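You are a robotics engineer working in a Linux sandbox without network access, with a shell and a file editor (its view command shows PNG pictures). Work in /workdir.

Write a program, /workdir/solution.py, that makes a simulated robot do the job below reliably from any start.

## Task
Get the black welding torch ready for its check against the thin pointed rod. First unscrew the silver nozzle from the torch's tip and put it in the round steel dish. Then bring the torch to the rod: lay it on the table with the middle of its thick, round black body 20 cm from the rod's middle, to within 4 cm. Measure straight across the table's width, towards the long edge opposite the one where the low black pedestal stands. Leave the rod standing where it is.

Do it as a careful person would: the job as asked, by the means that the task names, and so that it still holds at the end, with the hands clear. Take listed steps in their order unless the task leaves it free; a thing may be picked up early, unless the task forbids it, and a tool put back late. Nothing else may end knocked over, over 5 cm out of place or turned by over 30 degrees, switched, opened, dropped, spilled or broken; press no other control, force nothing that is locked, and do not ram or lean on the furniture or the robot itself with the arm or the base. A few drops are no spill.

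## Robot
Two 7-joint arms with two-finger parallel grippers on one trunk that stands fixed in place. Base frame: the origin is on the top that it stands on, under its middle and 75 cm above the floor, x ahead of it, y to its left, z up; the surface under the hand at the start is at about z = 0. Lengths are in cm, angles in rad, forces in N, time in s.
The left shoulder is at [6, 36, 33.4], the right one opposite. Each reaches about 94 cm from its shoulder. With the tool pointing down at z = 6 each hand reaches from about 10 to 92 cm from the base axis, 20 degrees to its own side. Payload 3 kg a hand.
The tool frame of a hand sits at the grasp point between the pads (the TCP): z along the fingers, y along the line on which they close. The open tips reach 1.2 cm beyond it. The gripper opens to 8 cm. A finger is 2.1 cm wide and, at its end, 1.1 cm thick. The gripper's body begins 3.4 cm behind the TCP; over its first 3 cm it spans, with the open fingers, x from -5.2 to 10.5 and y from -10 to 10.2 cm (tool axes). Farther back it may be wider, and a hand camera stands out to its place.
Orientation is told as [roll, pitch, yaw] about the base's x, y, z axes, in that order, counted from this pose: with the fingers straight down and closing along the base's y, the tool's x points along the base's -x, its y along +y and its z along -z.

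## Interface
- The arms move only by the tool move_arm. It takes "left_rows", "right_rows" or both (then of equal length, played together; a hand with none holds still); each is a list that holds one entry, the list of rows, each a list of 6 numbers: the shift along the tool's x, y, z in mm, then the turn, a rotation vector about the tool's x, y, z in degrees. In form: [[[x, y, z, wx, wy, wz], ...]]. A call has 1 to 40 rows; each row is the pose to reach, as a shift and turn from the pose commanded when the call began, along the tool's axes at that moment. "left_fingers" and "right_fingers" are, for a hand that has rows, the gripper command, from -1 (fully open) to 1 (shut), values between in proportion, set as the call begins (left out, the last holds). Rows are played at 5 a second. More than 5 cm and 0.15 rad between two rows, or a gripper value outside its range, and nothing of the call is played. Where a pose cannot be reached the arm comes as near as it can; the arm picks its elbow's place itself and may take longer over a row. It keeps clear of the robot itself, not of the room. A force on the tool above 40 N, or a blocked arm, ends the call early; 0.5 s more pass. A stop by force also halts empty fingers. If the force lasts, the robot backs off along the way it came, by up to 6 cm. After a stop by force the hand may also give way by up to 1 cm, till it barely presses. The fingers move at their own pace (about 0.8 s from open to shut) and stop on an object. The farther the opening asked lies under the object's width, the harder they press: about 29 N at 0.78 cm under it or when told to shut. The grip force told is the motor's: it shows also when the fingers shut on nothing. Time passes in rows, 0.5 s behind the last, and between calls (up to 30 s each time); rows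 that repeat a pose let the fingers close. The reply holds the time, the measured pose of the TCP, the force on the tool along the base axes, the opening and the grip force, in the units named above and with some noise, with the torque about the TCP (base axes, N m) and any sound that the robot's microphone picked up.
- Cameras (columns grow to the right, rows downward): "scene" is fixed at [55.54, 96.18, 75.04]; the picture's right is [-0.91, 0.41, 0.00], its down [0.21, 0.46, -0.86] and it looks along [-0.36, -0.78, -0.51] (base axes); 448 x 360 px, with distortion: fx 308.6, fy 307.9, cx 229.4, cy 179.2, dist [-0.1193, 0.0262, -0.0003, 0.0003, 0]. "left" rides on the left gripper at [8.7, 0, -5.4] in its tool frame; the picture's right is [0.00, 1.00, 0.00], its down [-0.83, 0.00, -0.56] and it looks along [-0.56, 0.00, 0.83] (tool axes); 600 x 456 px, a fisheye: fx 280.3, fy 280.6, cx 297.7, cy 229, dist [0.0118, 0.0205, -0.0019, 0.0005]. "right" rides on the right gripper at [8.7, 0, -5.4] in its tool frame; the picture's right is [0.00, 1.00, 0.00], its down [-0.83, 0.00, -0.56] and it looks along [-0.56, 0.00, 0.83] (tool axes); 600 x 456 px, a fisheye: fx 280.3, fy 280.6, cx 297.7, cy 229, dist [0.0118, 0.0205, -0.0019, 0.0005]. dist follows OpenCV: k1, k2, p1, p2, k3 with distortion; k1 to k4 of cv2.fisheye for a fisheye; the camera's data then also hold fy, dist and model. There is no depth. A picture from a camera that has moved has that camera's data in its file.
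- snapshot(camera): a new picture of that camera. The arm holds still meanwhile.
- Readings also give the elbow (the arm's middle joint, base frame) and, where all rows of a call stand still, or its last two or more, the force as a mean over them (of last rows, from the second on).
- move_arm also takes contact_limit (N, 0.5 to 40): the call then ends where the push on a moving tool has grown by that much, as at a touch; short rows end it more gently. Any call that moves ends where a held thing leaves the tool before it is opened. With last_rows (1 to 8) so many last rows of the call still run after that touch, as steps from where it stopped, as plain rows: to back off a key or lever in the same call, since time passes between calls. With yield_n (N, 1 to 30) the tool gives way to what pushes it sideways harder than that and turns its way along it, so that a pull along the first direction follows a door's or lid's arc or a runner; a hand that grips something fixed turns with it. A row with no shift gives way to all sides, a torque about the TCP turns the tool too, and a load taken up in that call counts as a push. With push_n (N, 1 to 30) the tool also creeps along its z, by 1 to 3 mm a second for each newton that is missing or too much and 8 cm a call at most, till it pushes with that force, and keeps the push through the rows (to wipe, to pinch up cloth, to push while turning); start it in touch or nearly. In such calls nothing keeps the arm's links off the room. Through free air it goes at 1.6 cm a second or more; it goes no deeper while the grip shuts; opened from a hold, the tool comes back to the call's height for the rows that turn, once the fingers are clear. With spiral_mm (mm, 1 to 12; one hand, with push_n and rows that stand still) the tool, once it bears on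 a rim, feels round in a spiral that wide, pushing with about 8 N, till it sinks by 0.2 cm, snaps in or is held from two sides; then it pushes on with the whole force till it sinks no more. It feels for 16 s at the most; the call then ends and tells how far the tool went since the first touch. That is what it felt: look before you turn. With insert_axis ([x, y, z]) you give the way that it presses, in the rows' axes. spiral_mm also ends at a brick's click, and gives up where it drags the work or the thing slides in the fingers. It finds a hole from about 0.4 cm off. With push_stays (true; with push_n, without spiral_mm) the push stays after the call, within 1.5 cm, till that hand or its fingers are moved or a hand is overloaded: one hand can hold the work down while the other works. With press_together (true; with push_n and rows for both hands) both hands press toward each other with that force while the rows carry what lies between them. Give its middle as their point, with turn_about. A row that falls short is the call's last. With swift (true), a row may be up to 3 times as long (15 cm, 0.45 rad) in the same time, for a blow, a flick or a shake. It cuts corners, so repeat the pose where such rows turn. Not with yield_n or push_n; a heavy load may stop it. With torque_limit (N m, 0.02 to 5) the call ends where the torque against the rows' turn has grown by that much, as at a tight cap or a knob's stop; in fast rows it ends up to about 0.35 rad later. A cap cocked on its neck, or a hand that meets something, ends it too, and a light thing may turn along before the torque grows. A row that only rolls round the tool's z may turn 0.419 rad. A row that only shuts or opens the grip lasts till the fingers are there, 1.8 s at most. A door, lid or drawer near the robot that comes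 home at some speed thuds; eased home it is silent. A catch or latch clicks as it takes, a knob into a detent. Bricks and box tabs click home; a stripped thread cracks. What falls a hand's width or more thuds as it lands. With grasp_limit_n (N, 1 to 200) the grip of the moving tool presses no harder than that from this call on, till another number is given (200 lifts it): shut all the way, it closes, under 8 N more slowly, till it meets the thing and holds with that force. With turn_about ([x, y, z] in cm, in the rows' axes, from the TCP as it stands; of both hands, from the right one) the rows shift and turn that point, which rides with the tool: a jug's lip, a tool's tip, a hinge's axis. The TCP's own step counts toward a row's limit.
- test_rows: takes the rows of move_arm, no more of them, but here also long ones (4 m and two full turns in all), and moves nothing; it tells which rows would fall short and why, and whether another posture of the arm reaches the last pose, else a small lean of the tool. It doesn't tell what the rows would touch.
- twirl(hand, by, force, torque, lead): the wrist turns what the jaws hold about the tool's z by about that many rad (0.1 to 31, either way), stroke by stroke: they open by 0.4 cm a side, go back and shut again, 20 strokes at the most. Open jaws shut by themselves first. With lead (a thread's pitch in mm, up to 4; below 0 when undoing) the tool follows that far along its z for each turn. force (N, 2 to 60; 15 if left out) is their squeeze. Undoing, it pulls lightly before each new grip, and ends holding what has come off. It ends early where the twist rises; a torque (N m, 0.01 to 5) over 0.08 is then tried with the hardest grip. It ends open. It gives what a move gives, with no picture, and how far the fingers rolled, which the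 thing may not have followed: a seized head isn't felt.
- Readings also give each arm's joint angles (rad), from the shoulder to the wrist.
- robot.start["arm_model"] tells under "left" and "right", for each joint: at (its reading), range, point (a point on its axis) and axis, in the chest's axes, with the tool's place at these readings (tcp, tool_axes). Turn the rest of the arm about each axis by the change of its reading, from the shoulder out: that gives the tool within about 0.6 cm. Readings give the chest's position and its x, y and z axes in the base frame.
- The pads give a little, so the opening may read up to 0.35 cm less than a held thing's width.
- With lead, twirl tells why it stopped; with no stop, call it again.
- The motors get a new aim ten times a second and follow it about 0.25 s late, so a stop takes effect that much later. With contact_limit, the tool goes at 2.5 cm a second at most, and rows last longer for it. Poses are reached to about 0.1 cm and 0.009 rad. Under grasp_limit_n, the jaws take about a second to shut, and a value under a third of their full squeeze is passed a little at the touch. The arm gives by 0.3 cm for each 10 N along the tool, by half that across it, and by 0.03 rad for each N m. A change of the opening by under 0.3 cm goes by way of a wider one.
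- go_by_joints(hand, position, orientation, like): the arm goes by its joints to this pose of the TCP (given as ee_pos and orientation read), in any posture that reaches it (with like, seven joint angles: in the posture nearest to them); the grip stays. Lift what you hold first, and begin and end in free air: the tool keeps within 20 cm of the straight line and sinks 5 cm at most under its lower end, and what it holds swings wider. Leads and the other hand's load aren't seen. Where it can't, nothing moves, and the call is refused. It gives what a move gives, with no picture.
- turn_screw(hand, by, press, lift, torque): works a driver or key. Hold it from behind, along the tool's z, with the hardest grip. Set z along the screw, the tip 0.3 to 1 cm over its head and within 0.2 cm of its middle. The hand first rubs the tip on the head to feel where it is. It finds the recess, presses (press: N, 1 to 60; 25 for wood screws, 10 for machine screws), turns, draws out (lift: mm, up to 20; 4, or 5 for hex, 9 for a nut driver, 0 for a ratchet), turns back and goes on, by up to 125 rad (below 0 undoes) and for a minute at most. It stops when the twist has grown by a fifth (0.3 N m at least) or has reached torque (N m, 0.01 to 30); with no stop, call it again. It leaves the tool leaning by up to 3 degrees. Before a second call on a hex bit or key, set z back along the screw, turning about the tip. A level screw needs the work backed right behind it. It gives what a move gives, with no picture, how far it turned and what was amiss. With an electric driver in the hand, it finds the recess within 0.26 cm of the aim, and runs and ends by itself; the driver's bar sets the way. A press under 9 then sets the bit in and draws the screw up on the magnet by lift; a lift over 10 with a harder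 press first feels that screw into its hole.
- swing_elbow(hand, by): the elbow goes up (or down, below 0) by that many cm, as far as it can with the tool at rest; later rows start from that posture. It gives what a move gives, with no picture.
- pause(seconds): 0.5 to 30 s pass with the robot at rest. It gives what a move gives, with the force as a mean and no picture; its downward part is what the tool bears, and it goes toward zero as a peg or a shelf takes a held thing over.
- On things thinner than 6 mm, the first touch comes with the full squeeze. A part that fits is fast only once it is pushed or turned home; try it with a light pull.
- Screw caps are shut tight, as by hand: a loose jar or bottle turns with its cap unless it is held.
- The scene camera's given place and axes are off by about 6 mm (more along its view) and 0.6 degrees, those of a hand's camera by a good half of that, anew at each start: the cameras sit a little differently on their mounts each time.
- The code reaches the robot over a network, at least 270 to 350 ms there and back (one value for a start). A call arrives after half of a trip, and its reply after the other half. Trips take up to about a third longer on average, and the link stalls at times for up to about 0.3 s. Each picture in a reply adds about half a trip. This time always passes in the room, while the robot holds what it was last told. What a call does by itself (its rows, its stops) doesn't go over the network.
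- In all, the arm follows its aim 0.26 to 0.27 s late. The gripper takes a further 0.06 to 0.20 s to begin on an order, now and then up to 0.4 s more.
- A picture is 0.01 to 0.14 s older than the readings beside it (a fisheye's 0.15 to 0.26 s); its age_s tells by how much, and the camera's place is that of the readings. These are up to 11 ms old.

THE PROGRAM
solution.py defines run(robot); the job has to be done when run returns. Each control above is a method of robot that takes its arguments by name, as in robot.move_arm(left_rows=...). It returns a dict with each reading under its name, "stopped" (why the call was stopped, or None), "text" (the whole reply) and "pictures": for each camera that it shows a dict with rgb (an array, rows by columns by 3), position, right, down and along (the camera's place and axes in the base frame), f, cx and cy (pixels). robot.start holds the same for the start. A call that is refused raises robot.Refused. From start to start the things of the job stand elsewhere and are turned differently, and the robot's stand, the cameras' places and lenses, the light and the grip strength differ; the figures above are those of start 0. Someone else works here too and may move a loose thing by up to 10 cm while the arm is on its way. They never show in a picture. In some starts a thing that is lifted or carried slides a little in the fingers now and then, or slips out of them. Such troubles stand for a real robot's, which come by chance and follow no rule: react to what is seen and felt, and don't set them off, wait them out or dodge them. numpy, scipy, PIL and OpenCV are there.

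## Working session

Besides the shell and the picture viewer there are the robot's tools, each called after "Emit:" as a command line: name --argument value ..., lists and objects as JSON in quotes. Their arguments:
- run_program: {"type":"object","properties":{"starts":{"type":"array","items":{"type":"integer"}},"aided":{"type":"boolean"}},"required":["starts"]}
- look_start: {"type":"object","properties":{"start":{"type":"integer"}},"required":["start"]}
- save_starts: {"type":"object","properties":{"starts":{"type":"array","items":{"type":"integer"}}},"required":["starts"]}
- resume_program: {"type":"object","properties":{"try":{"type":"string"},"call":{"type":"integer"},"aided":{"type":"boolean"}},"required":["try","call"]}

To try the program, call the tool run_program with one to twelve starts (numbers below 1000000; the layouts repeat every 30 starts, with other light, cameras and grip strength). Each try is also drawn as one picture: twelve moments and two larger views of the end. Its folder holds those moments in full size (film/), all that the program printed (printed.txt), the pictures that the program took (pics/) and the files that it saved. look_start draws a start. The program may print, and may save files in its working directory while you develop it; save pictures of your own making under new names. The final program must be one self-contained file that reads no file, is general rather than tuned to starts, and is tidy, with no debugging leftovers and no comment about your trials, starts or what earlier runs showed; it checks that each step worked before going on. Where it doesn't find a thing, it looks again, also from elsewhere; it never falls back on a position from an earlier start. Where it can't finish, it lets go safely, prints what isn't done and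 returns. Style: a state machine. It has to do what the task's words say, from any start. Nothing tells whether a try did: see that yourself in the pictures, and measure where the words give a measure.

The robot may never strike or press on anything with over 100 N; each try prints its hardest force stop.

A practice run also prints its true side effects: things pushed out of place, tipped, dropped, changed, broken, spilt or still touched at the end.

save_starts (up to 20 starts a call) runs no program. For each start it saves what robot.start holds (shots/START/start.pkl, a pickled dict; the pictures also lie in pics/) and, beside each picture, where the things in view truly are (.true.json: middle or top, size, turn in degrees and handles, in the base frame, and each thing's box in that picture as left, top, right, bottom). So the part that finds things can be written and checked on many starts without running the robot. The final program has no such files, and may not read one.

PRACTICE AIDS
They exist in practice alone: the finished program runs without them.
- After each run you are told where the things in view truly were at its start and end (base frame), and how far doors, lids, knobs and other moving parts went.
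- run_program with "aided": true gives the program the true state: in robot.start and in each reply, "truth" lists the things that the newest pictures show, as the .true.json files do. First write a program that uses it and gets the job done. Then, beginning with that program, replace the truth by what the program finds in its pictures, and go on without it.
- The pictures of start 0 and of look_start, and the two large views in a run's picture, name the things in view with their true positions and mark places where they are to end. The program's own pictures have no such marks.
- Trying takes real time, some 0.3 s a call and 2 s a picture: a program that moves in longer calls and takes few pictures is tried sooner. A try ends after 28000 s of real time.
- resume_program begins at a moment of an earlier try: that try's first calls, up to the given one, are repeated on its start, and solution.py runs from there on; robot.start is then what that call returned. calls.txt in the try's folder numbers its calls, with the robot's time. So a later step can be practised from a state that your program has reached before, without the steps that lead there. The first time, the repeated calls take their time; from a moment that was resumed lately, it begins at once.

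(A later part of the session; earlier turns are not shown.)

```bash
cd /workdir && cat src/d_move.py
```

```text
# ---------------------------------------------------------------- moving

HOLD = 0.2 * Z, axes([-np.sin(1.01), 0, -np.cos(1.01)], -Z)
CARRY_HEIGHT, MOST_LEAN = 10.5, 0.3
# The capsules round the things are this much wider than needed, which only a hand at the torch may use up.
PADDING = 0.9
STANCE_SCALE = stance_of(1, 1, 1.3, heading=18, tilt=18, lean=18)


class Arms:
    """The two arms with their cameras and latest readings."""

    def __init__(self, robot):
        self.robot, self.readings, self.rng = robot, robot.start, np.random.default_rng(0)
        self.chains, self.mounts, self.mounting_errors = {}, {}, {}
        for hand in HANDS:
            picture, tool = robot.start["pictures"][hand], self.pose(hand)
            self.chains[hand] = Chain(robot.start["arm_model"][hand], robot.start["chest position"])
            self.mounts[hand] = compose(inverse(tool), (picture["position"], axes(picture["along"], picture["right"])))
            self.mounting_errors[hand] = mounting_error(picture, tool)

    def read(self, hand, name):
        return np.array(self.readings[f"{hand}_{name}"], float)

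    def pose(self, hand):
        return self.read(hand, "ee_pos"), Rotation.from_euler("xyz", self.read(hand, "orientation")).as_matrix() @ TOOL_DOWN

    def shape(self, hand):
        return self.chains[hand].shape(self.read(hand, "joint angles")[None])[0]

    def grips(self, hand):
        """Whether the fingers are shut on anything."""
        return self.read(hand, "gripper_width") > 0.8 and self.read(hand, "grip_force") > 5

    def holds(self, hand, width, within=0.45):
        return self.grips(hand) and abs(self.read(hand, "gripper_width") - width) < within

    def wait(self, seconds):
        self.readings = self.robot.pause(seconds=seconds)

    def look(self, camera, masked=HANDS):
        """A new view, blind where the masked arms are."""
        picture = self.robot.snapshot(camera=camera)["pictures"][camera]
        if camera in HANDS:
            picture = dict(picture, position=picture["position"] + self.pose(camera)[1] @ self.mounting_errors[camera])
        return View(picture, [sphere for hand in masked for sphere in self.shape(hand) if sphere[3] > 2.5])

    def aim(self, hand, eye, target, down):
        """The hand's pose at which its camera looks from eye at target, with the picture's lower edge towards down."""
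        along = np.subtract(target, eye)
        return compose((np.array(eye, float), axes(along, np.cross(down, along))), inverse(self.mounts[hand]))

    def play(self, hand, rows, opening=None, **options):
        """Play rows of shifts (cm) and turns (rad) in the tool's axes; tells why they were stopped, if so."""
        if opening is not None:
            options[f"{hand}_fingers"] = 1 - opening / 4
        self.readings = self.robot.move_arm(**{f"{hand}_rows": in_robot_units(rows)}, **options)
        return self.readings["stopped"]

    def grip(self, hand, opening):
        self.play(hand, np.zeros((5, 6)), opening)

    def rows(self, hand, poses):
        position, rotation = self.pose(hand)
        return [[*(p - position) @ rotation, *turn_between(rotation, r)] for p, r in poses]

    def refusal(self, hand, path):
        """The index of the first pose of the path that the robot says it would not reach, if there is one."""
        reply = self.robot.test_rows(**{f"{hand}_rows": in_robot_units(self.rows(hand, path))})["text"]
        DBG('test', reply[:14], reply[reply.find('('):][:70])
        short = re.search(r"row (\d+)", reply)
        return int(short[1]) - 1 if short else None

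    def probe(self, hand, path, length=2.5, angle=0.12, **options):
        """Move along a path; tells why it was stopped, if so."""
        poses = steps([self.pose(hand), *path], length, angle)
        for first in range(0, len(poses), 40):
            stopped = self.play(hand, self.rows(hand, poses[first:first + 40]), **options)
            if stopped:
                return stopped
        miss = np.array(self.rows(hand, poses[-1:])[0])
        if np.linalg.norm(miss[:3]) > 2 or np.linalg.norm(miss[3:]) > 0.1:
            raise Trouble(f"the {hand} arm fell short of its way")
        return None

    def move(self, hand, path, **options):
        """Move along a path that should be free."""
        stopped = self.probe(hand, path, **options)
        if stopped:
            raise Trouble(f"the {hand} arm was stopped: {stopped}")

    def bear_down(self, hand, push):
        """Go up or down until the table pushes this hard on the hand."""
        for _ in range(14):
            missing = push - self.read(hand, "force")[2]
            if abs(missing) < 2:
                return
            DBG('  bear', self.read(hand, "force"), self.pose(hand)[0])
            shift = -Z * np.clip(0.03 * missing, -0.4, 0.4) @ self.pose(hand)[1]
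            self.play(hand, [[*shift, 0, 0, 0]] * 3)
        raise Trouble(f"the {hand} hand's load does not come to rest on the table")

    def back_off(self, hand, obstacles):
        """Draw the hand into free air, backwards or upwards, by the way with the most room that it can follow."""
        start, obstacles = self.pose(hand), [*obstacles, *TRUNK, *as_capsules(self.shape(OTHER[hand]))]
        if start[0][2] > 20 and gaps(put(start, HAND_SHAPE), obstacles).min() > 4:
            return
        outward = unit((start[0] - self.shape(hand)[0, :3]) * FLAT)
        outs = [shifted(start, 12 * unit(way)) for way in (-start[1][:, 2], Z - start[1][:, 2], Z, Z + 0.7 * outward)]
        paths = [[out, shifted(out, Z * max(0, 22 - out[0][2]))] for out in outs]

        def crowding(path):
            return sum(np.exp(-gaps(put(pose, HAND_SHAPE), obstacles).min()) for pose in steps([start, *path], 1, 1))

        DBG('back off', hand, [round(float(crowding(path)), 1) for path in paths])
        paths.sort(key=crowding)
        for path in paths + [path[:1] for path in paths]:
            if self.refusal(hand, path) is None and not self.probe(hand, path, length=0.5, contact_limit=10):
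                return
        if gaps(put(self.pose(hand), HAND_SHAPE), obstacles).min() < 0:
            raise Trouble(f"the {hand} hand cannot be drawn back")

    def reach(self, hand, paths, obstacles, passed=(), costs=None):
        """Go by the joints to the start of the path that the arm can follow best, and tell its index.

        What is passed is avoided on the way to the start only, and an arm that is in a tight spot may leave it.
        Costs count against the paths.
        """
        chain, now, tries = self.chains[hand], self.read(hand, "joint angles"), 16
        obstacles = [*obstacles, *TRUNK, *as_capsules(self.shape(OTHER[hand]))]
        seeds = np.vstack([now, chain.home + self.rng.normal(size=(tries - 1, 7)) * [0.6, 0.3, 0.6, 0.3, 0.7, 0.4, 1.3]])
        stations = [[np.repeat(part, tries, 0) for part in zip(*poses)] for poses in zip(*paths)]
        first, margin = chain.solve(stations[0], np.tile(seeds, (len(paths), 1)), 50)
        shares = np.linspace(0, 1, 15)[:, None, None] ** 1.4
        postures = now + shares * (first - now)
        room = np.array([chain.room(q, [*obstacles, *passed]) for q in postures])
        room = (room + np.maximum(1 - room[0], 0) * (1 - shares[..., 0]))[1:].min(0)
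        track = np.stack([chain.forward(q)[0] for q in postures])
        detour = (np.maximum(np.linalg.norm(track - track[0] - shares * (track[-1] - track[0]), axis=2).max(0) - 18, 0)
                  + np.maximum(track[[0, -1], :, 2].min(0) - track[..., 2].min(0) - 4, 0))
        q = first
        for station in stations[1:]:
            q, slack = chain.solve(station, q, 14)
            margin, room = np.minimum(margin, slack), np.minimum(room, chain.room(q, obstacles))
        index = np.arange(len(q)) // tries
        score = np.minimum(margin, 0.5) + np.minimum(room, 5) / 10 - 0.06 * np.linalg.norm(first - now, axis=1) - 0.05 * detour
        score -= 0 if costs is None else np.take(costs, index)
        good = [k for k in np.argsort(-score) if margin[k] > 0.03 and room[k] > 0]
        unlike = [k for n, k in enumerate(good) if all(abs(first[k] - first[other]).max() > 0.3 for other in good[:n])]
        for best in unlike[:10]:
            position, rotation = paths[index[best]][0]
            orientation = Rotation.from_matrix(rotation @ TOOL_DOWN).as_euler("xyz")
            DBG('reach', hand, int(index[best]), 'margin %.2f room %.1f' % (margin[best], room[best]), now, first[best])
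            try:
                self.readings = self.robot.go_by_joints(hand=hand, position=position.tolist(),
                                                        orientation=orientation.tolist(), like=first[best].tolist())
            except self.robot.Refused:
                continue
            if self.readings["stopped"]:
                raise Trouble(f"the {hand} arm was stopped: {self.readings['stopped']}")
            return index[best]
        DBG('no way', np.sort(margin)[-3:], np.sort(room)[-3:], np.sort(np.minimum(margin * 10, room))[-3:])
        raise NoWay(f"the {hand} arm finds no free way")


def in_robot_units(rows):
    return [(np.array(rows) * np.repeat([10, 180 / np.pi], 3)).tolist()]


def holding(stance, off=0.0, along=0.0):
    """The pose of the hand that holds the torch by its nut in this stance, or is so far off it and along its neck."""
    return compose(torch_at(stance - stance_of(roll=stance[..., 5])), shifted(HOLD, [off, 0, along]))


def hand_path(way):
    """The poses, in short steps, of the hand that takes the torch along a way of stances."""
    return [holding(stance) for stance in sample(way, int(leg_lengths(way).sum() / 1.8) + 1, 1)]


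def crosswise(nozzle, angle, back=0.0, out=0.0):
    """The pose of a hand across the nozzle, turned about it by angle from above, drawn back and moved out along it."""
    middle, axis = nozzle
    rotation = turn(axis * angle) @ axes(axis * axis[2] - Z, axis)
    return middle + out * axis - back * rotation[:, 2], rotation


def from_above(point, axis, height, tilt=0.0):
    """The pose of the left hand so high over a point, its x along axis or tilted up from that.

    Near its own foot the arm has to lean outward, the more the higher it is.
    """
    away = (point - LEFT_FOOT) * FLAT
    lean = np.clip((33 - np.linalg.norm(away)) / 22, 0, 0.65) * min(1, 0.4 + height / 14)
    down = unit(axis * np.tan(tilt) - unit(away) * np.tan(lean) - Z)
    return point - down * height, axes(down, axis)


class CarryPlanner:
    """Plans how the right hand carries the torch, by breeding ways that are drawn at random.

    A way is an array of stances: the start, one above it, three in free air, one just over the end, and the end.
    """

    def __init__(self, arms, table, things, start, cost, refused):
        self.arms, self.table, self.things, self.start, self.cost = arms, table, things, start, cost
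        self.trunk, self.refused = TRUNK + as_capsules(arms.shape("left")[::2]), list(refused)
        shoulder, elbow = arms.shape("left")[[0, 5], :3]
        self.left_arm = [(LEFT_FOOT, shoulder, 0), (shoulder, elbow, 0)]

    def room(self, stances, spare=0.0):
        """The room round the torch and the hand, beyond what is wanted."""
        torch = put(torch_at(stances), TORCH_SHAPE)
        spheres = np.concatenate([torch, put(holding(stances), HAND_SHAPE)], -2)
        wanted = np.minimum(np.linalg.norm((stances - self.start)[..., :2], axis=-1) / 5 - PADDING, 1)
        return np.min([gaps(spheres, self.trunk).min(-1) - spare, gaps(spheres, self.things).min(-1) - wanted,
                       self.table.inside(torch[..., :3]).min(-1) + 15 * spare - 1, self.table.inside(stances[..., :3]) - 6], 0)

    def doubt(self, stances):
        """How likely the robot is to refuse ways through these stances: near the left arm, or near refused stances."""
        nearness = -gaps(put(holding(stances), SHY_SHAPE), self.left_arm).min((-1, -2))
        apart = [np.linalg.norm((stances - refused) * STANCE_SCALE, axis=-1).min(-1) for refused in self.refused]
        return 0.8 * np.maximum(nearness, 0) + sum(2 * np.exp(-(distance / 5) ** 2) + np.exp(-(distance / 15) ** 2) for distance in apart)

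    def rate(self, ways, count):
        """Each way's score, judged at so many stances, and whether it is free and within the arm's reach."""
        stances = sample(ways[:, 1:], count)
        to_go = np.linalg.norm(stances[..., :3] - ways[:, -1:, :3], axis=-1)
        room = self.room(stances, np.minimum(to_go / 8, 1.5))
        tightest = room.min(1)
        crowding = 3 * np.exp(-np.maximum(tightest, 0)) + 6 * np.maximum(0.2 - tightest, 0) + 3 * np.exp(-room.clip(-3) / 3).mean(1)
        over_things = gaps(put(torch_at(stances), TORCH_SHAPE[::3]) * [1, 1, 0, 1], self.things).min((1, 2)) < 0
        q, margin = np.tile(self.arms.read("right", "joint angles"), (len(ways), 1)), np.inf
        for station in stances.transpose(1, 0, 2):
            q, slack = self.arms.chains["right"].solve(holding(station), q, 3)
            margin = np.minimum(margin, slack)
        strain = 6 * np.exp(-8 * np.maximum(margin, 0)) - 30 * np.minimum(margin, 0)
        effort = 0.015 * leg_lengths(ways).sum(1) + 0.1 * ways[..., 2].max(1) + 4 * abs(ways[:, -1, 6])
        cost = crowding + over_things + strain + effort + self.doubt(stances) + self.cost(ways[:, -1])
        return -cost, (tightest > 0) & (margin > 0.02)

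    def complete(self, free, ends):
        """The ways through these free stances to these ends."""
        start, side = np.broadcast_to(self.start, ends.shape), np.sign(self.start[5])
        ends[:, 6] = np.clip(ends[:, 6] * side, -MOST_LEAN, 0) * side
        ends[:, 4] = 0 if is_standing(ends[0]) else resting_tilt(ends[:, 5:].sum(1))
        ways = np.stack([start, start, *free.transpose(1, 0, 2), ends + stance_of(z=1), ends], 1)
        ways[:, 1:4, 2] = np.maximum(ways[:, 1:4, 2], CARRY_HEIGHT)
        ways[:, 2:4, 6] = np.clip(ways[:, 2:4, 6], -MOST_LEAN, MOST_LEAN)
        ways[:, 2:4, 4] = np.clip(ways[:, 2:4, 4], 0, resting_tilt(ways[:, 2:4, 5:].sum(-1)))
        ways[:, 4, 2], ways[:, 4, 4:] = np.maximum(ways[:, 4, 2], ends[:, 2] + 3.5), ends[:, 4:]
        return ways

    def draw(self, goal, count):
        rng, many = self.arms.rng, 10 * count
        spread = 12 * rng.random(many) ** 2
        ends = goal + rng.uniform(-1, 1, (many, 7)) * stance_of(spread, spread, heading=np.pi)
        ends[:, 6] = -np.sign(goal[5]) * MOST_LEAN * (rng.random(many) < 0.5)
        merit = np.minimum(self.room(ends), 1) * 3 - self.doubt(ends[:, None]) - self.cost(ends) + rng.gumbel(size=many)
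        ends = ends[np.argsort(-merit)[:count]]
        swing = (ends[:, 3] - self.start[3] + np.pi) % (2 * np.pi) - np.pi
        ends[:, 3] = self.start[3] + swing - 2 * np.pi * np.sign(swing) * (rng.random(count) < abs(swing) / 12)
        shares = np.minimum(np.sort(rng.uniform(0.1, 1.1, (count, 3, 7)), 1) + [[0], [0], [1]], 1)
        free = self.start + (ends - self.start)[:, None] * shares
        wildness = rng.random((count, 1, 1))
        free += rng.normal(size=free.shape) * stance_of(20, 20, heading=0.6, tilt=0.4) * [[1], [1], [0.3]] * wildness
        free[..., 2] += rng.uniform(0, 55, (count, 3)) * wildness[..., 0] ** 2
        return self.complete(free, ends)

    def select(self, ways, score, count, alike):
        """The best ways, with no more than so many that are alike in their height and their end's heading."""
        ways = ways[np.argsort(-score)]
        kind = np.round(ways[:, -1, 3] / 0.6) + 0.5 * (ways[..., 2].max(1) > 22)
        return ways[np.tril(kind == kind[:, None]).sum(1) <= alike][:count]

    def breed(self, ways, generations):
        rng = self.arms.rng
        for count in np.linspace(30, 12, generations).astype(int):
            parents = self.select(ways, self.rate(ways, rng.integers(22, 30))[0], count, 3)
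            ways = np.repeat(parents, 300 // count, 0)
            noise = rng.normal(size=ways.shape) * rng.uniform(0.1, 1.3, (len(ways), 1, 1)) * (rng.random(ways.shape) < 0.35)
            free = ways[:, 2:5] + noise[:, 2:5] * stance_of(5, 5, 5, heading=0.3, tilt=0.3, lean=0.1) * [[1], [1], [0.6]]
            ways = np.vstack([parents, self.complete(free, ways[:, -1] + noise[:, -1] * stance_of(0.7, 0.7, heading=0.12, lean=0.1))])
        return ways

    def plan(self, goal):
        """A free way that ends near the goal and that the robot says it can follow."""
        for _ in range(5):
            ways = self.breed(self.draw(goal, 1500), 16)
            for _ in range(7):
                ways = self.breed(ways, 7)
                score, good = self.rate(ways, 100)
                DBG('carry', ways[score.argmax(), 2:5, :5].round(1).tolist(), ways[score.argmax(), -1], 'score', score.max(), good.sum())
                if good.any():
                    way = ways[good][score[good].argmax()]
                    stances = np.vstack([sample(way[:5], 32, 1), sample(way[4:], 6, 1)])
                    refused = self.arms.refusal("right", [holding(stance) for stance in stances])
                    if refused is None:
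                        return way
                    self.refused.append(stances[refused:refused + 3].mean(0))
        raise NoWay("there is no free way for the torch")


def leg_lengths(ways):
    return np.linalg.norm(np.diff(ways, axis=-2) * STANCE_SCALE, axis=-1) + 1e-6


def sample(ways, count, crowding=1.3):
    """So many stances along each of the ways, closer together towards the end."""
    legs = leg_lengths(ways)[..., None, :]
    marks = legs.sum(-1, keepdims=True) * (1 - np.linspace(1, 0, count + 1)[1:, None] ** crowding)
    return ways[..., :1, :] + np.clip((marks - legs.cumsum(-1)) / legs + 1, 0, 1) @ np.diff(ways, axis=-2)
```

```bash
cd /workdir && cat src/e_job.py
```

```text
# ---------------------------------------------------------------- the job

WORK_SPOT, WORK_HEADING, HOLD_DOWN = np.array([48.0, -19.0, 0.0]), 1.5, 5.0
STROKE, STROKE_LEAD, MOST_STROKES = np.radians(60), 0.035, 18
GOOD_ENOUGH = 3.3
MOST_STEPS, MOST_TROUBLES, MOST_LAYINGS = 120, 12, 4
# Where the left camera goes and looks for a survey; the right one mirrors it. One pair of lookouts for each try.
LOOKOUTS = [(((30, 20, 46), (48, 14, 0)), ((52, 26, 52), (54, 22, 0))),
            (((36, 16, 50), (16, 8, 0)), ((56, 24, 46), (38, 12, 0))),
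            (((34, 34, 44), (40, 30, 0)), ((58, 18, 54), (44, 16, 0)))]
PARKING = (40, 44, 48), (34, 14, 0)
# What is known of the nozzle: it is let go unseen, dropped unseen, or seen lying astray, before it is in the dish or lost.
ON_TORCH, IN_HAND, LET_GO, DROPPED, ASTRAY, IN_DISH, LOST = range(7)


class Job:
    """The job as a state machine: each state is a method that returns the next one, or raises Trouble."""

    def __init__(self, robot):
        self.arms, self.failures = Arms(robot), (Trouble, robot.Refused)
        self.table = self.rod = self.dish = self.torch = self.nozzle = self.stroke_start = None
        self.nozzle_is, self.guesses = ON_TORCH, iter([ON_TORCH])
        self.strokes, self.times_laid, self.blocked = 0, 0, []

    def run(self):
        state, troubles = self.survey, 0
        for _ in range(MOST_STEPS):
            try:
                state = state()
            except self.failures as trouble:
                print(f"Trouble: {trouble}")
                state, troubles = self.recover, troubles + 1
            if state is None or troubles == MOST_TROUBLES:
                break
        if state is not None:
            self.give_up()
        if self.nozzle_is != IN_DISH:
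            print("Not done: the nozzle is not seen in the dish.")
        if self.miss() > GOAL_TOLERANCE:
            print("Not done: the torch does not lie at its place by the rod.")

    # ------------------------------------------------------------ what is known

    def things(self):
        """Capsules round the rod and the dish, as far as they are known."""
        rod = [] if self.rod is None else [(self.rod, self.rod + Z * ROD_HEIGHT, 2.0)]
        return rod + ([] if self.dish is None else [(self.dish + p, self.dish + p, 4.0) for p in
                                                    level(np.arange(8) * np.pi / 4) * (DISH_RADIUS - 3) + Z])

    def round_nozzle(self, radius):
        """A capsule round the nozzle, if it lies astray."""
        return [(self.nozzle[0], self.nozzle[0], radius)] if self.nozzle_is == ASTRAY else []

    def torch_shape(self):
        return [] if self.torch is None else as_capsules(put(torch_at(self.torch), TORCH_SHAPE))

    def goal(self):
        return self.rod + GOAL_DISTANCE * self.table.across

    def miss(self):
        """How far the middle of the torch's body lies from its goal; endless unless it lies free on the table."""
        if self.rod is None or self.torch is None or is_standing(self.torch) or self.arms.grips("right"):
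            return np.inf
        return np.linalg.norm(self.torch[:2] - self.goal()[:2])

    def free_spot(self, near, radius, capsules):
        """The place on the table, as near to the given one as can be, with this much room round it."""
        spots = clear_spots(self.table.points(1.0), radius, self.things() + TRUNK + capsules)
        spots = spots[self.table.inside(spots) > radius]
        return spots[np.linalg.norm(spots - near, axis=1).argmin()]

    # ------------------------------------------------------------ looking

    def face(self, hand, lookout):
        """Take the hand's camera to a lookout or above it, turned as the arm can best; with no way there it stays."""
        eye, target = np.multiply(lookout, [1, 1 if hand == "left" else -1, 1])
        choices = [(angle, rise) for angle in np.linspace(-2.4, 2.4, 7) for rise in (0, 8)]
        paths = [[self.arms.aim(hand, eye + Z * rise, target, level(angle))] for angle, rise in choices]
        if min(np.linalg.norm(pose[0] - self.arms.pose(hand)[0]) for pose, in paths) > 1:
            with suppress(NoWay):
                self.arms.reach(hand, paths, self.things() + self.torch_shape(),
                                costs=[0.2 * abs(angle) + rise / 20 for angle, rise in choices])

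    def overview(self, hands, lookouts):
        views = []
        for lookout in lookouts:
            for hand in hands:
                self.face(hand, lookout)
                views.append(self.arms.look(hand))
        return views + [self.arms.look("scene")]

    def seek_nozzle(self, views):
        """Look for the loose nozzle in the dish and on the table; tells whether it is seen."""
        spots = clear_spots(self.table.points(0.7) + Z, 1, TRUNK + self.torch_shape() + [(self.dish, self.dish, DISH_RADIUS - 1)])
        on_table, in_dish = find_nozzle(views, spots[self.table.inside(spots) > 0.5]), find_nozzle_in_dish(views, self.dish)
        if in_dish and self.nozzle_is == LET_GO:
            self.nozzle_is = IN_DISH
        elif on_table or in_dish:
            self.nozzle, self.nozzle_is = on_table or in_dish, ASTRAY
        return bool(on_table or in_dish)

    def sight_torch(self, expected):
        """Look at the torch with the right camera, and take the best fit round the expected stance."""
        views = [self.arms.look("right", masked=["right"])]
        stance, score = max((fit_torch(views, expected + stance_of(*level(expected[3]) * shift), (0.6, 0.3, 0.15))
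                             for shift in (-2.4, 0, 2.4)), key=lambda fit: fit[1])
        DBG('sight', stance, score, 'moved', stance[:4] - expected[:4])
        if score < 0.37:
            raise Trouble("the torch is not where it should be")
        if is_standing(stance):
            stance[3] = expected[3]  # its bend is out of this camera's sight
        self.torch = stance
        return views

    def sight_dish(self, view, reach):
        """The dish's middle, so near to where it was seen."""
        dish = find_dish([view], grid(self.dish, reach, 0.3), 0.3)
        DBG('dish', dish, self.dish)
        if dish is None:
            raise Trouble("the dish is not where it was seen")
        return dish

    # ------------------------------------------------------------ handling

    def carry(self, goal, cost):
        """Carry the torch to a stance near the goal, and lower it until the table bears it."""
        arms = self.arms
        way = CarryPlanner(arms, self.table, self.things() + self.round_nozzle(3), self.torch, cost, self.blocked).plan(goal)
        arms.move("right", hand_path(way[:2]), length=0.6)
        DBG('lifted', arms.read("right", "force"), arms.read("right", "moment") @ arms.pose("right")[1], arms.read("right", "gripper_width"))
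        try:
            arms.move("right", hand_path(way[1:5]))
            DBG('carried', arms.read("right", "force"), arms.read("right", "moment") @ arms.pose("right")[1], arms.read("right", "gripper_width"))
            arms.probe("right", [shifted(holding(way[-1]), Z * height) for height in (1, -2.5)], length=0.3, contact_limit=7)
            DBG('touched', arms.pose("right")[0] - holding(way[-1])[0], arms.read("right", "force"), arms.read("right", "gripper_width"))
            arms.bear_down("right", -1)
            if not arms.grips("right"):
                raise Trouble("the torch has slipped out of the hand")
        except Trouble:
            self.turn_back(way)
            raise
        self.torch = way[-1]

    def turn_back(self, way):
        """After a broken-off carry, take the torch back over its start, or note where it fell."""
        stances = sample(way[1:], int(leg_lengths(way).sum() / 1.8), 1)
        misses = np.array(self.arms.rows("right", [holding(stance) for stance in stances]))
        reached = np.linalg.norm(misses * np.repeat([1, 18], 3), axis=1).argmin()
        if self.arms.grips("right"):
            self.blocked.append(stances[reached])
            self.arms.move("right", [holding(stance) for stance in (*stances[:reached][::-1], way[1])], contact_limit=15)
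        else:
            self.torch = at_rest(stances[reached])

    def feel_nozzle(self, angle, cocking=0.0):
        """Shut the left hand on the nozzle at this angle about it."""
        arms = self.arms
        middle, rotation = crosswise(self.nozzle, angle)
        arms.grip("left", 4.2)
        arms.bear_down("right", HOLD_DOWN)
        arms.move("left", [(middle, rotation @ turn(Z * cocking))], angle=0.14)
        arms.grip("left", 0)
        if not arms.holds("left", NOZZLE_WIDTH):
            if self.strokes and arms.read("left", "gripper_width") < NOZZLE_WIDTH:
                self.nozzle_is = DROPPED
            raise Trouble("the left hand does not feel the nozzle")
        if not cocking:
            self.centre_on_nozzle()

    def centre_on_nozzle(self):
        """The nozzle lies to the side to which it pulls the shut hand."""
        sideways = self.arms.pose("left")[1][:, 1]
        pull = self.arms.read("left", "force") @ sideways
        DBG('  pull %.1f' % pull, self.arms.read("left", "moment") @ self.arms.pose("left")[1], self.arms.read("left", "gripper_width"))
        self.nozzle = self.nozzle[0] + sideways * np.clip(pull / 30, -0.4, 0.4), self.nozzle[1]

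    def stroke(self, parts, rows, cocking=0.0):
        """Take the nozzle and turn it open by one stroke, in parts of so many rows; tells the greatest torque felt."""
        arms, torques = self.arms, []
        self.feel_nozzle(self.stroke_start, cocking)
        step = self.nozzle[1] @ arms.pose("left")[1] * STROKE / parts / rows
        for _ in range(parts):
            stopped = arms.play("left", [[0, 0, 0, *step * (k + 1)] for k in range(rows)], swift=bool(cocking))
            torques.append(-arms.read("left", "moment") @ self.nozzle[1])
            if stopped:
                break
        DBG('  stroke', self.strokes, cocking, np.array(torques), arms.read("right", "force")[2], arms.read("left", "grip_force"))
        self.strokes += 1
        if not cocking:
            self.centre_on_nozzle()
            if self.strokes > 7 and self.follows_pull():
                self.nozzle_is = IN_HAND
        return max(torques)

    def follows_pull(self):
        """Whether the nozzle in the left hand follows a pull along its axis with next to no force."""
        for _ in range(5):
            self.arms.play("left", [[0.3, 0, 0, 0, 0, 0]] * 3)
            DBG('  drawn', self.arms.read("left", "force") @ self.nozzle[1])
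            if self.arms.read("left", "force") @ self.nozzle[1] < -2.5:
                return False
        return self.arms.holds("left", NOZZLE_WIDTH)

    def mind_nozzle(self):
        if not self.arms.holds("left", NOZZLE_WIDTH):
            raise Trouble("the nozzle is not in the hand")

    def let_go(self, hand):
        """Lower a load that hangs in the hand onto the table, open the hand and draw it away."""
        arms = self.arms
        if arms.grips(hand) and hand == "right" and arms.read(hand, "force")[2] < -6:
            position, rotation = arms.pose(hand)
            arms.probe(hand, [(position * FLAT + 2 * Z, rotation)], length=0.4, contact_limit=7)
            arms.bear_down(hand, -1)
        if arms.read(hand, "grip_force") > 5:
            arms.grip(hand, min(8, arms.read(hand, "gripper_width") + 2.4))
        arms.back_off(hand, self.things() + self.torch_shape())

    # ------------------------------------------------------------ states

    def survey(self):
        """Find the table and the things of the job, from one pair of lookouts after the other."""
        held, torch_seen = self.arms.grips("right"), False
        for lookouts in LOOKOUTS:
            views = self.overview(["left"] if held else HANDS, lookouts)
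            self.table = self.table or find_table(views)
            if self.table is None:
                continue
            spots = self.table.points(0.7)
            found = find_rod(views, self.table.points(0.4)), find_dish(views, spots, 0.7), self.torch if held else find_torch(views, spots)
            self.rod, self.dish, self.torch = (old if new is None else new for new, old in zip(found, (self.rod, self.dish, self.torch)))
            torch_seen |= found[2] is not None
            if all(thing is not None for thing in found) and (self.nozzle_is not in (LET_GO, DROPPED, ASTRAY) or self.seek_nozzle(views)):
                return self.go_on
        if self.rod is None or self.dish is None or not torch_seen:
            raise Trouble("the things of the job are not all to be seen")
        if self.nozzle_is in (LET_GO, DROPPED, ASTRAY) and not self.seek_nozzle(views):
            self.nozzle_is = next(self.guesses, LOST) if self.nozzle_is == DROPPED else LOST
        return self.go_on

    def go_on(self):
        """Choose the step that is due."""
        held = self.arms.grips("right")
        if self.nozzle_is == IN_HAND:
            return self.place_nozzle
        if self.nozzle_is == ASTRAY and (held or gaps(put(torch_at(self.torch), TORCH_SHAPE), self.round_nozzle(11)).min() > 0):
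            return self.fetch_nozzle
        if self.nozzle_is in (ON_TORCH, ASTRAY):
            return self.stand_torch if held else self.take_torch
        if self.miss() < (GOAL_TOLERANCE if self.times_laid > 1 else GOOD_ENOUGH) or self.times_laid == MOST_LAYINGS:
            return None
        return self.lay_torch if held else self.take_torch

    def take_torch(self):
        """Take the torch by its nut with the right hand: from above if it lies, from either side if it stands."""
        arms = self.arms
        x, y, _, heading, _, roll, _ = at_rest(self.torch)
        if is_standing(self.torch):
            holds = [standing(x, y, heading, roll), standing(x, y, heading + 2 * roll, -roll)]
        else:
            holds = [leaned(lying(x, y, heading, roll), lean) for lean in (0, -MOST_LEAN, MOST_LEAN)]
        choices = [(hold, away) for hold in holds for away in ((20, 7), (14, 2))]
        self.face("left", PARKING)
        arms.grip("right", 8)
        hold, _ = choices[arms.reach("right", [[holding(hold, *away), holding(hold, 9), holding(hold)] for hold, away in choices],
                                     [(a, b, radius - PADDING) for a, b, radius in self.things()], self.torch_shape(),
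                                     [abs(hold[6]) - 0.2 * np.cos(hold[3] - WORK_HEADING) - away[0] / 20 for hold, away in choices])]
        self.sight_torch(hold)
        arms.move("right", [holding(self.torch, 9)])
        self.sight_torch(self.torch)
        arms.probe("right", [holding(self.torch, 6), holding(self.torch)], length=0.5, opening=6.5, contact_limit=8)
        DBG('at nut', arms.pose("right")[0] - holding(self.torch)[0], arms.read("right", "force"))
        if np.linalg.norm(arms.pose("right")[0] - holding(self.torch)[0]) > 1:
            raise Trouble("the right hand does not get round the torch's nut")
        arms.grip("right", 0)
        DBG('shut', arms.read("right", "force") @ arms.pose("right")[1], arms.read("right", "gripper_width"), arms.read("right", "grip_force"))
        if not arms.holds("right", NUT_WIDTH):
            raise Trouble("the right hand missed the torch's nut")
        return self.go_on

    def stand_torch(self):
        """Stand the torch on its flange between the arms, and hold it down; if it has shifted in the hand, take it anew."""
        arms, leeway = self.arms, 1.0 if is_standing(self.torch) else 0.45
        goal = standing(*self.free_spot(WORK_SPOT, 9, self.round_nozzle(13))[:2], WORK_HEADING, self.torch[5])
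        self.carry(goal, lambda ends: 0.3 * np.linalg.norm((ends - goal)[:, :2], axis=1) + 20 * (1 - np.cos(ends[:, 3] - goal[3])))
        if abs((arms.pose("right")[0] - holding(self.torch)[0])[2]) > leeway or not arms.holds("right", NUT_WIDTH, 0.15):
            self.let_go("right")
            return self.take_torch
        arms.bear_down("right", HOLD_DOWN)
        return self.meet_nozzle if self.nozzle_is == ON_TORCH else self.survey

    def meet_nozzle(self):
        """Look at the nozzle from two sides with the left camera, and bring the left hand round it."""
        arms, torch = self.arms, torch_at(self.torch)
        nozzle = torch[0] + torch[1] @ NOZZLE_MIDDLE, torch[1] @ NOZZLE_AXIS
        starts = np.radians([-105, 45, -90, 30, -120, 60, -75, 15])
        paths = [[crosswise(nozzle, start + STROKE * turned, back, out) for turned, back, out in
                  ((0, 20, 0), (0, 10, 0), (1, 10, 0), (1, 0, 0), (0, 0, 0), (0.5, 0, 8), (0.2, 12, 6))] for start in starts]
        arms.grip("left", 8)
        index = arms.reach("left", paths, self.things(), self.torch_shape())
        self.stroke_start, views = starts[index], []
        for pose in paths[index][1:3]:
            arms.move("left", [pose])
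            views.append(arms.look("left", masked=["left"]))
        torch, score = fit_nozzle(views, torch)
        self.nozzle = torch[0] + torch[1] @ (NOZZLE_MIDDLE + 0.2 * NOZZLE_AXIS), torch[1] @ NOZZLE_AXIS
        DBG('nozzle', self.nozzle[0], self.nozzle[1], 'prior', nozzle[0], nozzle[1], score)
        if score < 0.4:
            raise Trouble("the torch's tip is not seen where it should be")
        arms.move("left", [crosswise(self.nozzle, self.stroke_start + STROKE, 4)])
        arms.move("left", [crosswise(self.nozzle, self.stroke_start + STROKE)], length=0.5, contact_limit=6)
        self.feel_nozzle(self.stroke_start + STROKE)
        return self.loosen

    def loosen(self):
        """Crack the nozzle's thread by slow strokes and by quick ones with the pads set askew, until it turns lightly."""
        for cocking in (-0.15, 0.15, -0.2, -0.1, 0.2, -0.15):
            if self.stroke(5, 3) < 0.09 or self.nozzle_is == IN_HAND:
                return self.unscrew
            self.stroke(1, 3, cocking)
        raise Trouble("the nozzle does not come loose")

    def unscrew(self):
        """Turn the nozzle stroke by stroke until it follows a light pull, and draw it off."""
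        for _ in range(MOST_STROKES):
            if self.nozzle_is == IN_HAND:
                self.arms.move("left", [crosswise(self.nozzle, self.stroke_start + STROKE / 2, out=8)], length=0.5, contact_limit=8)
                self.arms.move("left", [crosswise(self.nozzle, self.stroke_start + STROKE / 5, back=12, out=6)])
                return self.place_nozzle
            self.stroke(1, 8)
            self.nozzle = self.nozzle[0] + STROKE_LEAD * self.nozzle[1], self.nozzle[1]
        raise Trouble("the nozzle does not come off")

    def place_nozzle(self):
        """Lay the nozzle on the free part of the dish's floor."""
        arms = self.arms
        self.mind_nozzle()
        arms.reach("left", [[from_above(self.dish, axis, 24)] for axis in level(np.arange(8) * np.pi / 4)],
                   self.things() + self.torch_shape())
        self.mind_nozzle()
        view = arms.look("left")
        self.dish = self.sight_dish(view, 14)
        choices = [(middle + Z * (3.5 + 0.9 * tilt), axis * side, tilt, copper) for middle, axis, copper in free_places(view, self.dish)
                   for side in (1, -1) for tilt in (0, 0.3, 0.55)]
        paths = [[from_above(point, axis, height, tilt) for height in (19, 12, 8, 4, 2, 0)] for point, axis, tilt, _ in choices]
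        path = paths[arms.reach("left", paths, self.things()[:1] + self.torch_shape(),
                                costs=[0.3 * tilt + 5 * copper for _, _, tilt, copper in choices])]
        arms.move("left", path[1:3])
        if np.linalg.norm(self.sight_dish(arms.look("left"), 10) - self.dish) > 1.2:
            raise Trouble("the dish has been moved")
        arms.probe("left", path[3:], length=0.4, contact_limit=4)
        DBG('in dish', arms.pose("left")[0] - path[-1][0], arms.read("left", "force"))
        self.mind_nozzle()
        if np.linalg.norm(arms.pose("left")[0] - path[-1][0]) > 1.5:
            raise Trouble("the nozzle does not get down into the dish")
        arms.grip("left", NOZZLE_WIDTH + 0.7)
        self.nozzle_is = LET_GO
        arms.move("left", path[4:2:-1], length=1)
        views = []
        for part in (path[2:0:-1], path[:1]):
            arms.move("left", part, opening=8)
            views.append(arms.look("left", masked=["left"]))
        if find_nozzle_in_dish(views, self.dish):
            self.nozzle_is = IN_DISH
        return self.survey

    def fetch_nozzle(self):
        """Pick up the stray nozzle from above with the left hand."""
        arms, (middle, axis) = self.arms, self.nozzle
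        self.nozzle_is, in_dish = LET_GO, middle[2] > DISH_FLOOR
        obstacles = self.things()[:1 if in_dish else None] + self.torch_shape()
        choices = [(side, tilt) for side in (1, -1) for tilt in (0, 0.3, 0.55)]

        def path(side, tilt):
            return [from_above(middle + Z * (0.5 + 0.6 * tilt), axis * side, height, tilt) for height in (19, 12, 8, 4, 2, 0)]

        if not arms.grips("right"):
            self.face("right", PARKING)
        arms.grip("left", 8)
        side, tilt = choices[arms.reach("left", [path(*choice) for choice in choices], obstacles, costs=[0.6 * tilt for _, tilt in choices])]
        views = [arms.look("left", masked=["left"])]
        arms.move("left", path(side, tilt)[1:3])
        views.append(arms.look("left", masked=["left"]))
        found = find_nozzle_in_dish(views, self.dish) if in_dish else find_nozzle(views, grid(middle, 3, 0.4).reshape(-1, 3) + Z)
        if found is None:
            raise Trouble("the nozzle is not where it was seen")
        middle, axis = found[0], found[1] * np.sign(found[1] @ axis)
        arms.move("left", path(side, tilt)[2:4], opening=NOZZLE_WIDTH + (1.2 if in_dish else 2.2))
        arms.probe("left", path(side, tilt)[4:], length=0.4, contact_limit=4)
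        DBG('at nozzle', arms.pose("left")[0] - path(side, tilt)[-1][0], arms.read("left", "force"))
        arms.grip("left", 0)
        self.mind_nozzle()
        self.nozzle_is = IN_HAND
        arms.move("left", path(side, tilt)[4::-1], length=1.5)
        return self.place_nozzle

    def lay_torch(self):
        """Lay the torch down at its distance from the rod."""
        arms, goal = self.arms, self.goal()
        self.face("left", PARKING)
        self.carry(lying(*goal[:2], 0, self.torch[5]), lambda ends: np.polyval([0.03, 0.3, 0], ((ends[:, :2] - goal[:2]) ** 2).sum(1)))
        arms.grip("right", 7)
        self.torch, self.times_laid = at_rest(self.torch), self.times_laid + 1
        arms.move("right", [shifted(arms.pose("right"), Z * 6)], length=1, contact_limit=8)
        arms.back_off("right", self.things() + self.torch_shape())
        return self.check

    def check(self):
        """Measure where the torch lies and where the rod stands now."""
        views = self.sight_torch(self.torch)
        rod = find_rod(views + [self.arms.look("left"), self.arms.look("scene")], self.table.points(0.4))
        DBG('check', self.torch, rod, self.miss())
        return self.go_on if rod is not None and np.linalg.norm(rod - self.rod) < 1 else self.survey

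    def recover(self):
        """Free both hands, keeping only the loose nozzle, to look at everything anew."""
        self.arms.wait(1.5)
        if self.nozzle_is == IN_HAND and self.arms.grips("left"):
            self.arms.back_off("left", self.things() + self.torch_shape())
        else:
            self.nozzle_is = DROPPED if self.nozzle_is == IN_HAND else self.nozzle_is
            self.let_go("left")
        self.face("left", PARKING)
        self.let_go("right")
        return self.survey

    def give_up(self):
        """Set down what the hands hold, and draw them away."""
        arms = self.arms
        with suppress(*self.failures):
            if self.nozzle_is == IN_HAND and arms.grips("left"):
                spot = self.free_spot(arms.pose("left")[0], 11, self.torch_shape()) + Z * 1.5
                paths = [[from_above(spot, axis, height) for height in (16, 8, 0)] for axis in level(np.arange(8) * np.pi / 4)]
                arms.probe("left", paths[arms.reach("left", paths, self.things() + self.torch_shape())], length=0.5, contact_limit=4)
        for hand in HANDS:
            with suppress(*self.failures):
                self.let_go(hand)


def run(robot):
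    Job(robot).run()
```

```bash
cd /workdir && cat build.py dev/dbg.py dev/sm.py dev/lay.py dev/pick.py dev/g1.py /tmp/ed.py; ls dev; ls runs | tail -20
```

```text
import sys,re,glob
s=''.join(open(f).read() for f in sorted(glob.glob('src/*.py')))
if 'final' in sys.argv: s=''.join(l for l in s.splitlines(True) if not l.strip().startswith('DBG('))
else: s+=open('dev/dbg.py').read()
for a in sys.argv[1:]:
    if a.endswith('.py'): s+='\n'+open(a).read()
open('solution.py','w').write(s); compile(s,'solution.py','exec'); print(len(s.splitlines()),'lines')


# ---- development hooks
import pickle, time as _time, traceback
np.set_printoptions(precision=2, suppress=True, linewidth=200)
_LOG = open('log.txt', 'w')
_print = print
def print(*a, **k): _print(*a, file=_LOG, flush=True, **k)
_S = {'views': [], 'truth': {}, 'arms': None, 'seen': {}}
def DBG(*a):
    print('   ', *[round(float(x), 2) if isinstance(x, (float, np.floating)) else x for x in a])
def _truth(r):
    for t in r.get('truth') or []:
        if t['name'] in ('welding torch', 'steel parts dish', 'thin pointed rod', 'gas nozzle'):
            c = np.array(t.get('centre', t.get('top'))); o = _S['truth'].get(t['name'])
            if o is None or np.linalg.norm(np.array(o.get('centre', o.get('top'))) - c) > 0.6:
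                print('      TRUE', t['name'], c, t.get('yaw'), t.get('tilt'))
                _S['truth'][t['name']] = t
class _Spy:
    def __init__(s, robot): s._r = robot; s.start = robot.start; s.Refused = robot.Refused; s.n = 0; _truth(robot.start)
    def __getattr__(s, name):
        def f(**kw):
            s.n += 1
            try: r = getattr(s._r, name)(**kw)
            except s._r.Refused as e:
                print('    REFUSED', s.n, name, str(e)[:200]); raise
            if r.get('stopped'): print('    stop', s.n, name, r['stopped'][:90])
            for l in r['text'].split('\n'):
                if 'sound' in l.lower() or 'hear' in l.lower(): print('    SOUND', s.n, l[:150])
            if 'left_force' in r: _S.setdefault('calls', []).append((s.n, name, {k: v for k, v in r.items() if k not in ('pictures', 'text', 'truth')}))
            if name == 'snapshot':
                _truth(r); a = _S['arms']
                _S['views'].append(dict(n=s.n, state=_S.get('state'), camera=kw['camera'], picture=r['pictures'][kw['camera']], truth=r.get('truth'),
                                        readings={k: v for k, v in a.readings.items() if k not in ('pictures', 'text', 'truth', 'arm_model')}, errors=a.mounting_errors))
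            return r
        return f
def _wrap(name):
    f = getattr(Job, name)
    def g(self, *a, **k):
        _S['state'] = name; _S['arms'] = self.arms
        print('==', name, 'call', self.arms.robot.n, 't', self.arms.readings['clock'])
        return f(self, *a, **k)
    g.__name__ = name
    setattr(Job, name, g)
_src = [n for n in Job.__dict__ if callable(Job.__dict__[n])]
for _n in _src[_src.index('survey'):]:
    if _n != 'go_on': _wrap(_n)
MOST_TROUBLES = 4
_run = run
def run(robot):
    try: _run(_Spy(robot))
    except Exception as e:
        print(traceback.format_exc()[-1200:]); _print('EXC', repr(e))
    _LOG.close(); _print(''.join(l[:110].rstrip() + '\n' for l in open('log.txt') if any(w in l for w in ('Trouble:', '  check ', 'SOUND', 'Not done', 'MODE')))[-700:])
    pickle.dump(dict(views=_S['views'], calls=_S.get('calls'), arm_model=robot.start.get('arm_model')), open('log.pkl', 'wb'))
import sys,glob,re,numpy as np
for d in sorted(glob.glob(f'runs/{sys.argv[1]}_*')):
    s=open(d+'/log.txt').read()
    st=re.findall(r'stroke (\d+) (\S+) (\[.*?\]) (\S+) (\S+)',s)
    loos=[max(map(float,x[2][1:-1].split())) for x in st if len(x[2].split())>2]
    print(d[5:],'grip',st[0][4] if st else None,'strokes',len(st),'loosen',loos,'refused',len(re.findall('test right hand|test left hand',s)),'surveys',s.count('== survey'),'laid',s.count('== check'),re.findall(r'check \[.*\] (\S+)',s), re.findall('Trouble: (.*)',s))
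LAYOUTS_HERE = [((15.5, -5.9), [20.8, 23.2], [7.1, 7.1], -45), ((34, 7.8), [48.1, 40.1], [30.0, 15.0], -90), ((33.1, -3), [49.1, 41.7], [30.0, 10.0], -90), ((30.4, -13.8), [57.5, 9.4], [30.0, 10.0], -90), ((31.5, -5.4), [28.6, 25.9], [30.0, 10.0], -90), ((30, 2), [57.5, 8.6], [30.0, 15.0], -90), ((31, 4), [43.0, 18.5], [30.0, 10.0], -90), ((38, 3), [55.3, 32.3], [30.0, 10.0], -90), ((31, -12), [42.9, 43.0], [30.0, 15.0], -90), ((28.8, 14.4), [60.2, 2.4], [30.0, 10.0], -90), ((40, -2), [40.3, 37.4], [30.0, 5.0], -90), ((38, -1), [50.8, 13.8], [30.0, 5.0], -90), ((25.8, -13.5), [56.0, 31.8], [25.0, 10.0], -90), ((32.4, 22), [54.0, 33.3], [30.0, 15.0], -90), ((34, -2), [52.1, 45.6], [30.0, 10.0], -90), ((47, 12), [55.4, 22.9], [30.0, 15.0], -90), ((40.2, -8.2), [28.5, 28.7], [30.0, 5.0], -90), ((32, -5), [45.4, 12.5], [30.0, 10.0], -90), ((30, -3), [38.3, 34.1], [30.0, 10.0], -90), ((41.8, 6), [56.7, 11.9], [30.0, 10.0], -90), ((39, 3), [44.3, 37.2], [30.0, 10.0], -90), ((39, 4), [59.5, 38.5], [30.0, 10.0], -90), ((22.6, 10.4), [43.8, 23.9], [25.0, 15.0], -90), ((42, 9), [52.6, 44.2], [30.0, 15.0], -90), ((44, 11), [41.7, 41.3], [30.0, 15.0], -90), ((47.7, 5), [56.0, 44.9], [30.0, 10.0], -90), ((29, 6), [49.2, 33.1], [30.0, 10.0], -90), ((35.4, -7.8), [42.5, 14.2], [30.0, 5.0], -90), ((29.8, 11.4), [59.0, 38.2], [30.0, 15.0], -90), ((24.9, 12.1), [40.5, 42.1], [25.0, 15.0], -90)]
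PICK = [22,6,29,13,7,5,22,6,22,6,22,5,26,28,9,0]
LAY = LAYOUTS_HERE
def stand_end(self):
    a = self.arms; self.face("left", PARKING); DBG('q', a.read("right", "joint angles"), a.read("left", "joint angles"))
    for s in PICK:
        rod, dish, top, yaw = LAY[s]
        self.rod, self.dish = np.array([*rod, 0.]), np.array([*dish, 0.]); self.table = Table(np.array([*top, 0.]), -level(np.radians(yaw + 90)))
        goal = self.goal(); DBG('LAYOUT', s); t0 = _time.process_time()
        P = CarryPlanner(a, self.table, self.things(), self.torch, lambda ends: np.polyval([0.03, 0.3, 0], ((ends[:, :2] - goal[:2]) ** 2).sum(1)), [])
        try: way = P.plan(lying(*goal[:2], 0, self.torch[5]))
        except NoWay: _print(s, 'NONE', len(P.refused)); continue
        st = sample(way[1:], 100)
        _print(s, len(P.refused), goal[:2], (way[-1][:3] - goal)[:2].round(1), way[-1][[3, 6]].round(1), int(way[:, 2].max()), 'room %.1f %.1f' % (P.room(st).min(), P.room(way[-1:])[0]), int(_time.process_time() - t0))
Job.meet_nozzle = stand_end
def sub(f,a,b,n=1):
    f='/workdir/'+f; s=open(f).read(); assert s.count(a)>=1,(f,a); open(f,'w').write(s.replace(a,b,n))
def cut(f,a,b,new):
    f='/workdir/'+f; s=open(f).read(); i=s.index(a); j=s.index(b,i+1); open(f,'w').write(s[:i]+new+s[j:])
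A,B,C,D,E,G='src/a_base.py','src/b_body.py','src/c_see.py','src/d_move.py','src/e_job.py','dev/dbg.py'
dbg.py
e1.py
e10.py
e11.py
e12.py
e13.py
e14.py
e15.py
e16.py
e17.py
e18.py
e19.py
e2.py
e20.py
e21.py
e22.py
e23.py
e24.py
e25.py
e26.py
e27.py
e28.py
e29.py
e3.py
e30.py
e31.py
e32.py
e4.py
e5.py
e6.py
e7.py
e8.py
e9.py
f1.py
f2.py
f3.py
f4.py
f5.py
g1.py
g2.py
k1.py
k2.py
k3.py
kin.py
lay.py
lg.py
lib0.py
m1.py
m2.py
mklay.py
modes.py
n1.py
p1.py
p10.py
p2.py
p3.py
p4.py
p5.py
p6.py
p7.py
p8.py
p9.py
pick.py
retake.py
sm.py
t1.py
t10.py
t11.py
t12.py
t13.py
t14.py
t2.py
t3.py
t4.py
t5.py
t6.py
t7.py
t8.py
t9.py
tru.py
up.py
v1.py
w1.py
w2.py
w3.py
x1.py
x2.py
xb.sh
072_start376
072_start381
073_start332
073_start344
073_start350
073_start353
073_start367
073_start370
073_start371
073_start381
074_start332
074_start344
074_start353
074_start381
075_start390
075_start391
075_start394
075_start398
075_start403
075_start406
```

```bash
cd /workdir && cat runs/075_start390/log.txt | cut -c1-220 | sed -n '/== lay_torch/,$p' | head -70; ls runs/075_start390 runs/075_start390/film
```

```text
== lay_torch call 179 t 401.9
    carry [[35.4, -24.9, 24.7, 2.5, 0.6], [21.8, -13.4, 33.3, 3.1, 0.6], [-6.5, -19.1, 26.1, 2.9, 1.8]] [  1.39 -20.01   4.9    2.99   1.76   1.42   0.  ] score -10.84 28
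    test right hand wou (row 38: the arm would meet the robot's body; short by 1.4 cm and 0.0 
    carry [[42.4, -19.4, 18.5, 2.3, 1.2], [11.3, -13.4, 33.7, 3.2, 0.7], [-6.5, -18.4, 26.4, 2.7, 1.8]] [  1.49 -19.72   4.9    2.66   1.78   1.42  -0.08] score -12.5 103
    test every row is i h
    lifted [ -0.1  -0.1 -12.2] [ 0.03 -0.08  0.03] 3.63
    carried [  0.2  -1.3 -11.5] [-0.05 -0.73  0.09] 3.63
    stop 186 move_arm stopped in row 22 (right hand): the force on the tool changed by as much as was asked; the
    touched [-1.54  0.2   4.6 ] [ -2.    2.2 -12.9] 3.63
      bear [ -2.    2.2 -12.9] [ -5.78 -16.54   8.14]
      bear [ -0.8   1.  -12.8] [ -5.73 -16.55   7.78]
      bear [ -0.8   0.4 -11.7] [ -5.7  -16.54   7.44]
      bear [-1.5  1.9 -9.6] [ -5.69 -16.56   7.2 ]
      bear [ -1.6   1.6 -11. ] [ -5.7  -16.52   6.91]
      bear [-3.   3.9 -9.6] [ -5.71 -16.54   6.65]
      bear [-3.5  3.3 -9.6] [ -5.73 -16.52   6.35]
      bear [-2.2  1.9 -9.5] [ -5.74 -16.52   6.04]
      bear [-3.3  4.1 -8.5] [ -5.71 -16.53   5.92]
      bear [-3.4  4.5 -9. ] [ -5.71 -16.55   5.71]
      bear [-2.9  4.4 -7.9] [ -5.68 -16.56   5.38]
      bear [-2.2  3.1 -9.3] [ -5.71 -16.56   5.03]
      bear [ -2.3   2.  -10.4] [ -5.7  -16.54   4.82]
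      bear [ -1.7   1.8 -10.5] [ -5.67 -16.51   4.54]
    stop 201 move_arm stopped in row 1 (right hand): the force on the tool changed by as much as was asked; the 
Trouble: the right arm was stopped: stopped in row 1 (right hand): the force on the tool changed by as much as was asked; the commanded pose now lies on the row's line, as far along as the tool got
== recover call 201 t 469.7
    stop 203 move_arm stopped in row 7 (right hand): the force on the tool changed by as much as was asked; the 
      bear [-1.4  1.7 -9.7] [ -5.62 -16.37   3.22]
      bear [-2.3  1.  -4. ] [ -5.65 -16.33   3.13]
    back off right [3.1, 1.5, 1.0, 12.5]
    test every row is i h
== survey call 208 t 489.2
    reach left 6 margin 0.49 room 16.0 [-0.66 -0.04  0.42  1.97  0.28  2.04 -0.45] [-0.49 -0.73  0.69  2.39  0.56  1.6  -0.06]
      TRUE welding torch [ -6.  -12.7   4.6] 20.0 82
    reach right 6 margin 0.44 room 0.7 [ 1.06 -1.43  1.41  2.73  0.64  1.7  -1.21] [ 1.06 -0.65 -0.55  2.44 -0.09  1.39  0.63]
    reach left 6 margin 1.16 room 16.0 [-0.51 -0.73  0.7   2.39  0.58  1.61 -0.07] [-0.36  0.28  0.6   1.47  0.05  1.96  0.24]
    reach right 6 margin 1.14 room 8.9 [ 1.07 -0.65 -0.56  2.44 -0.1   1.4   0.63] [ 0.44  0.25 -0.34  1.47  0.21  1.98  0.09]
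      fit [15.17 -6.    0.  ] 0.89 0.2
      fit [20.59 22.91  0.  ] 0.7 0.13
      fit [ 8.69 15.65  4.9   1.24  1.76 -1.42  0.  ] 0.23 0.19
    reach left 6 margin 0.88 room 19.0 [-0.37  0.28  0.61  1.47  0.04  1.97  0.24] [-0.36 -0.04  0.7   2.    0.45  2.07  0.27]
    reach right 6 margin 0.88 room 7.1 [ 0.45  0.25 -0.36  1.48  0.21  1.98  0.09] [ 0.61 -0.04 -0.25  2.    0.44  2.05  0.31]
    reach left 6 margin 0.91 room 9.5 [-0.31 -0.04  0.66  2.    0.45  2.07  0.28] [-0.22  0.62  0.51  1.26  0.18  2.21  0.26]
    reach right 6 margin 0.84 room 2.5 [ 0.57 -0.04 -0.21  2.01  0.44  2.05  0.31] [ 0.31  0.58 -0.24  1.24  0.41  2.29  0.02]
      fit [15.17 -6.    0.  ] 0.7 0.19
      fit [20.59 22.98  0.  ] 0.76 0.16
      fit [ -0.16 -19.53   4.9    2.58   1.76   1.42   0.  ] 0.43 0.2
      rolls [0.39 0.3  0.25 0.38 0.32 0.24]
runs/075_start390:
calls.txt
film
film.png
log.pkl
log.txt
pics
printed.txt
solution.py

runs/075_start390/film:
00_0s.png
01_29s.png
02_64s.png
03_94s.png
04_120s.png
05_151s.png
06_192s.png
07_240s.png
08_303s.png
09_377s.png
10_472s.png
11_521s.png
```

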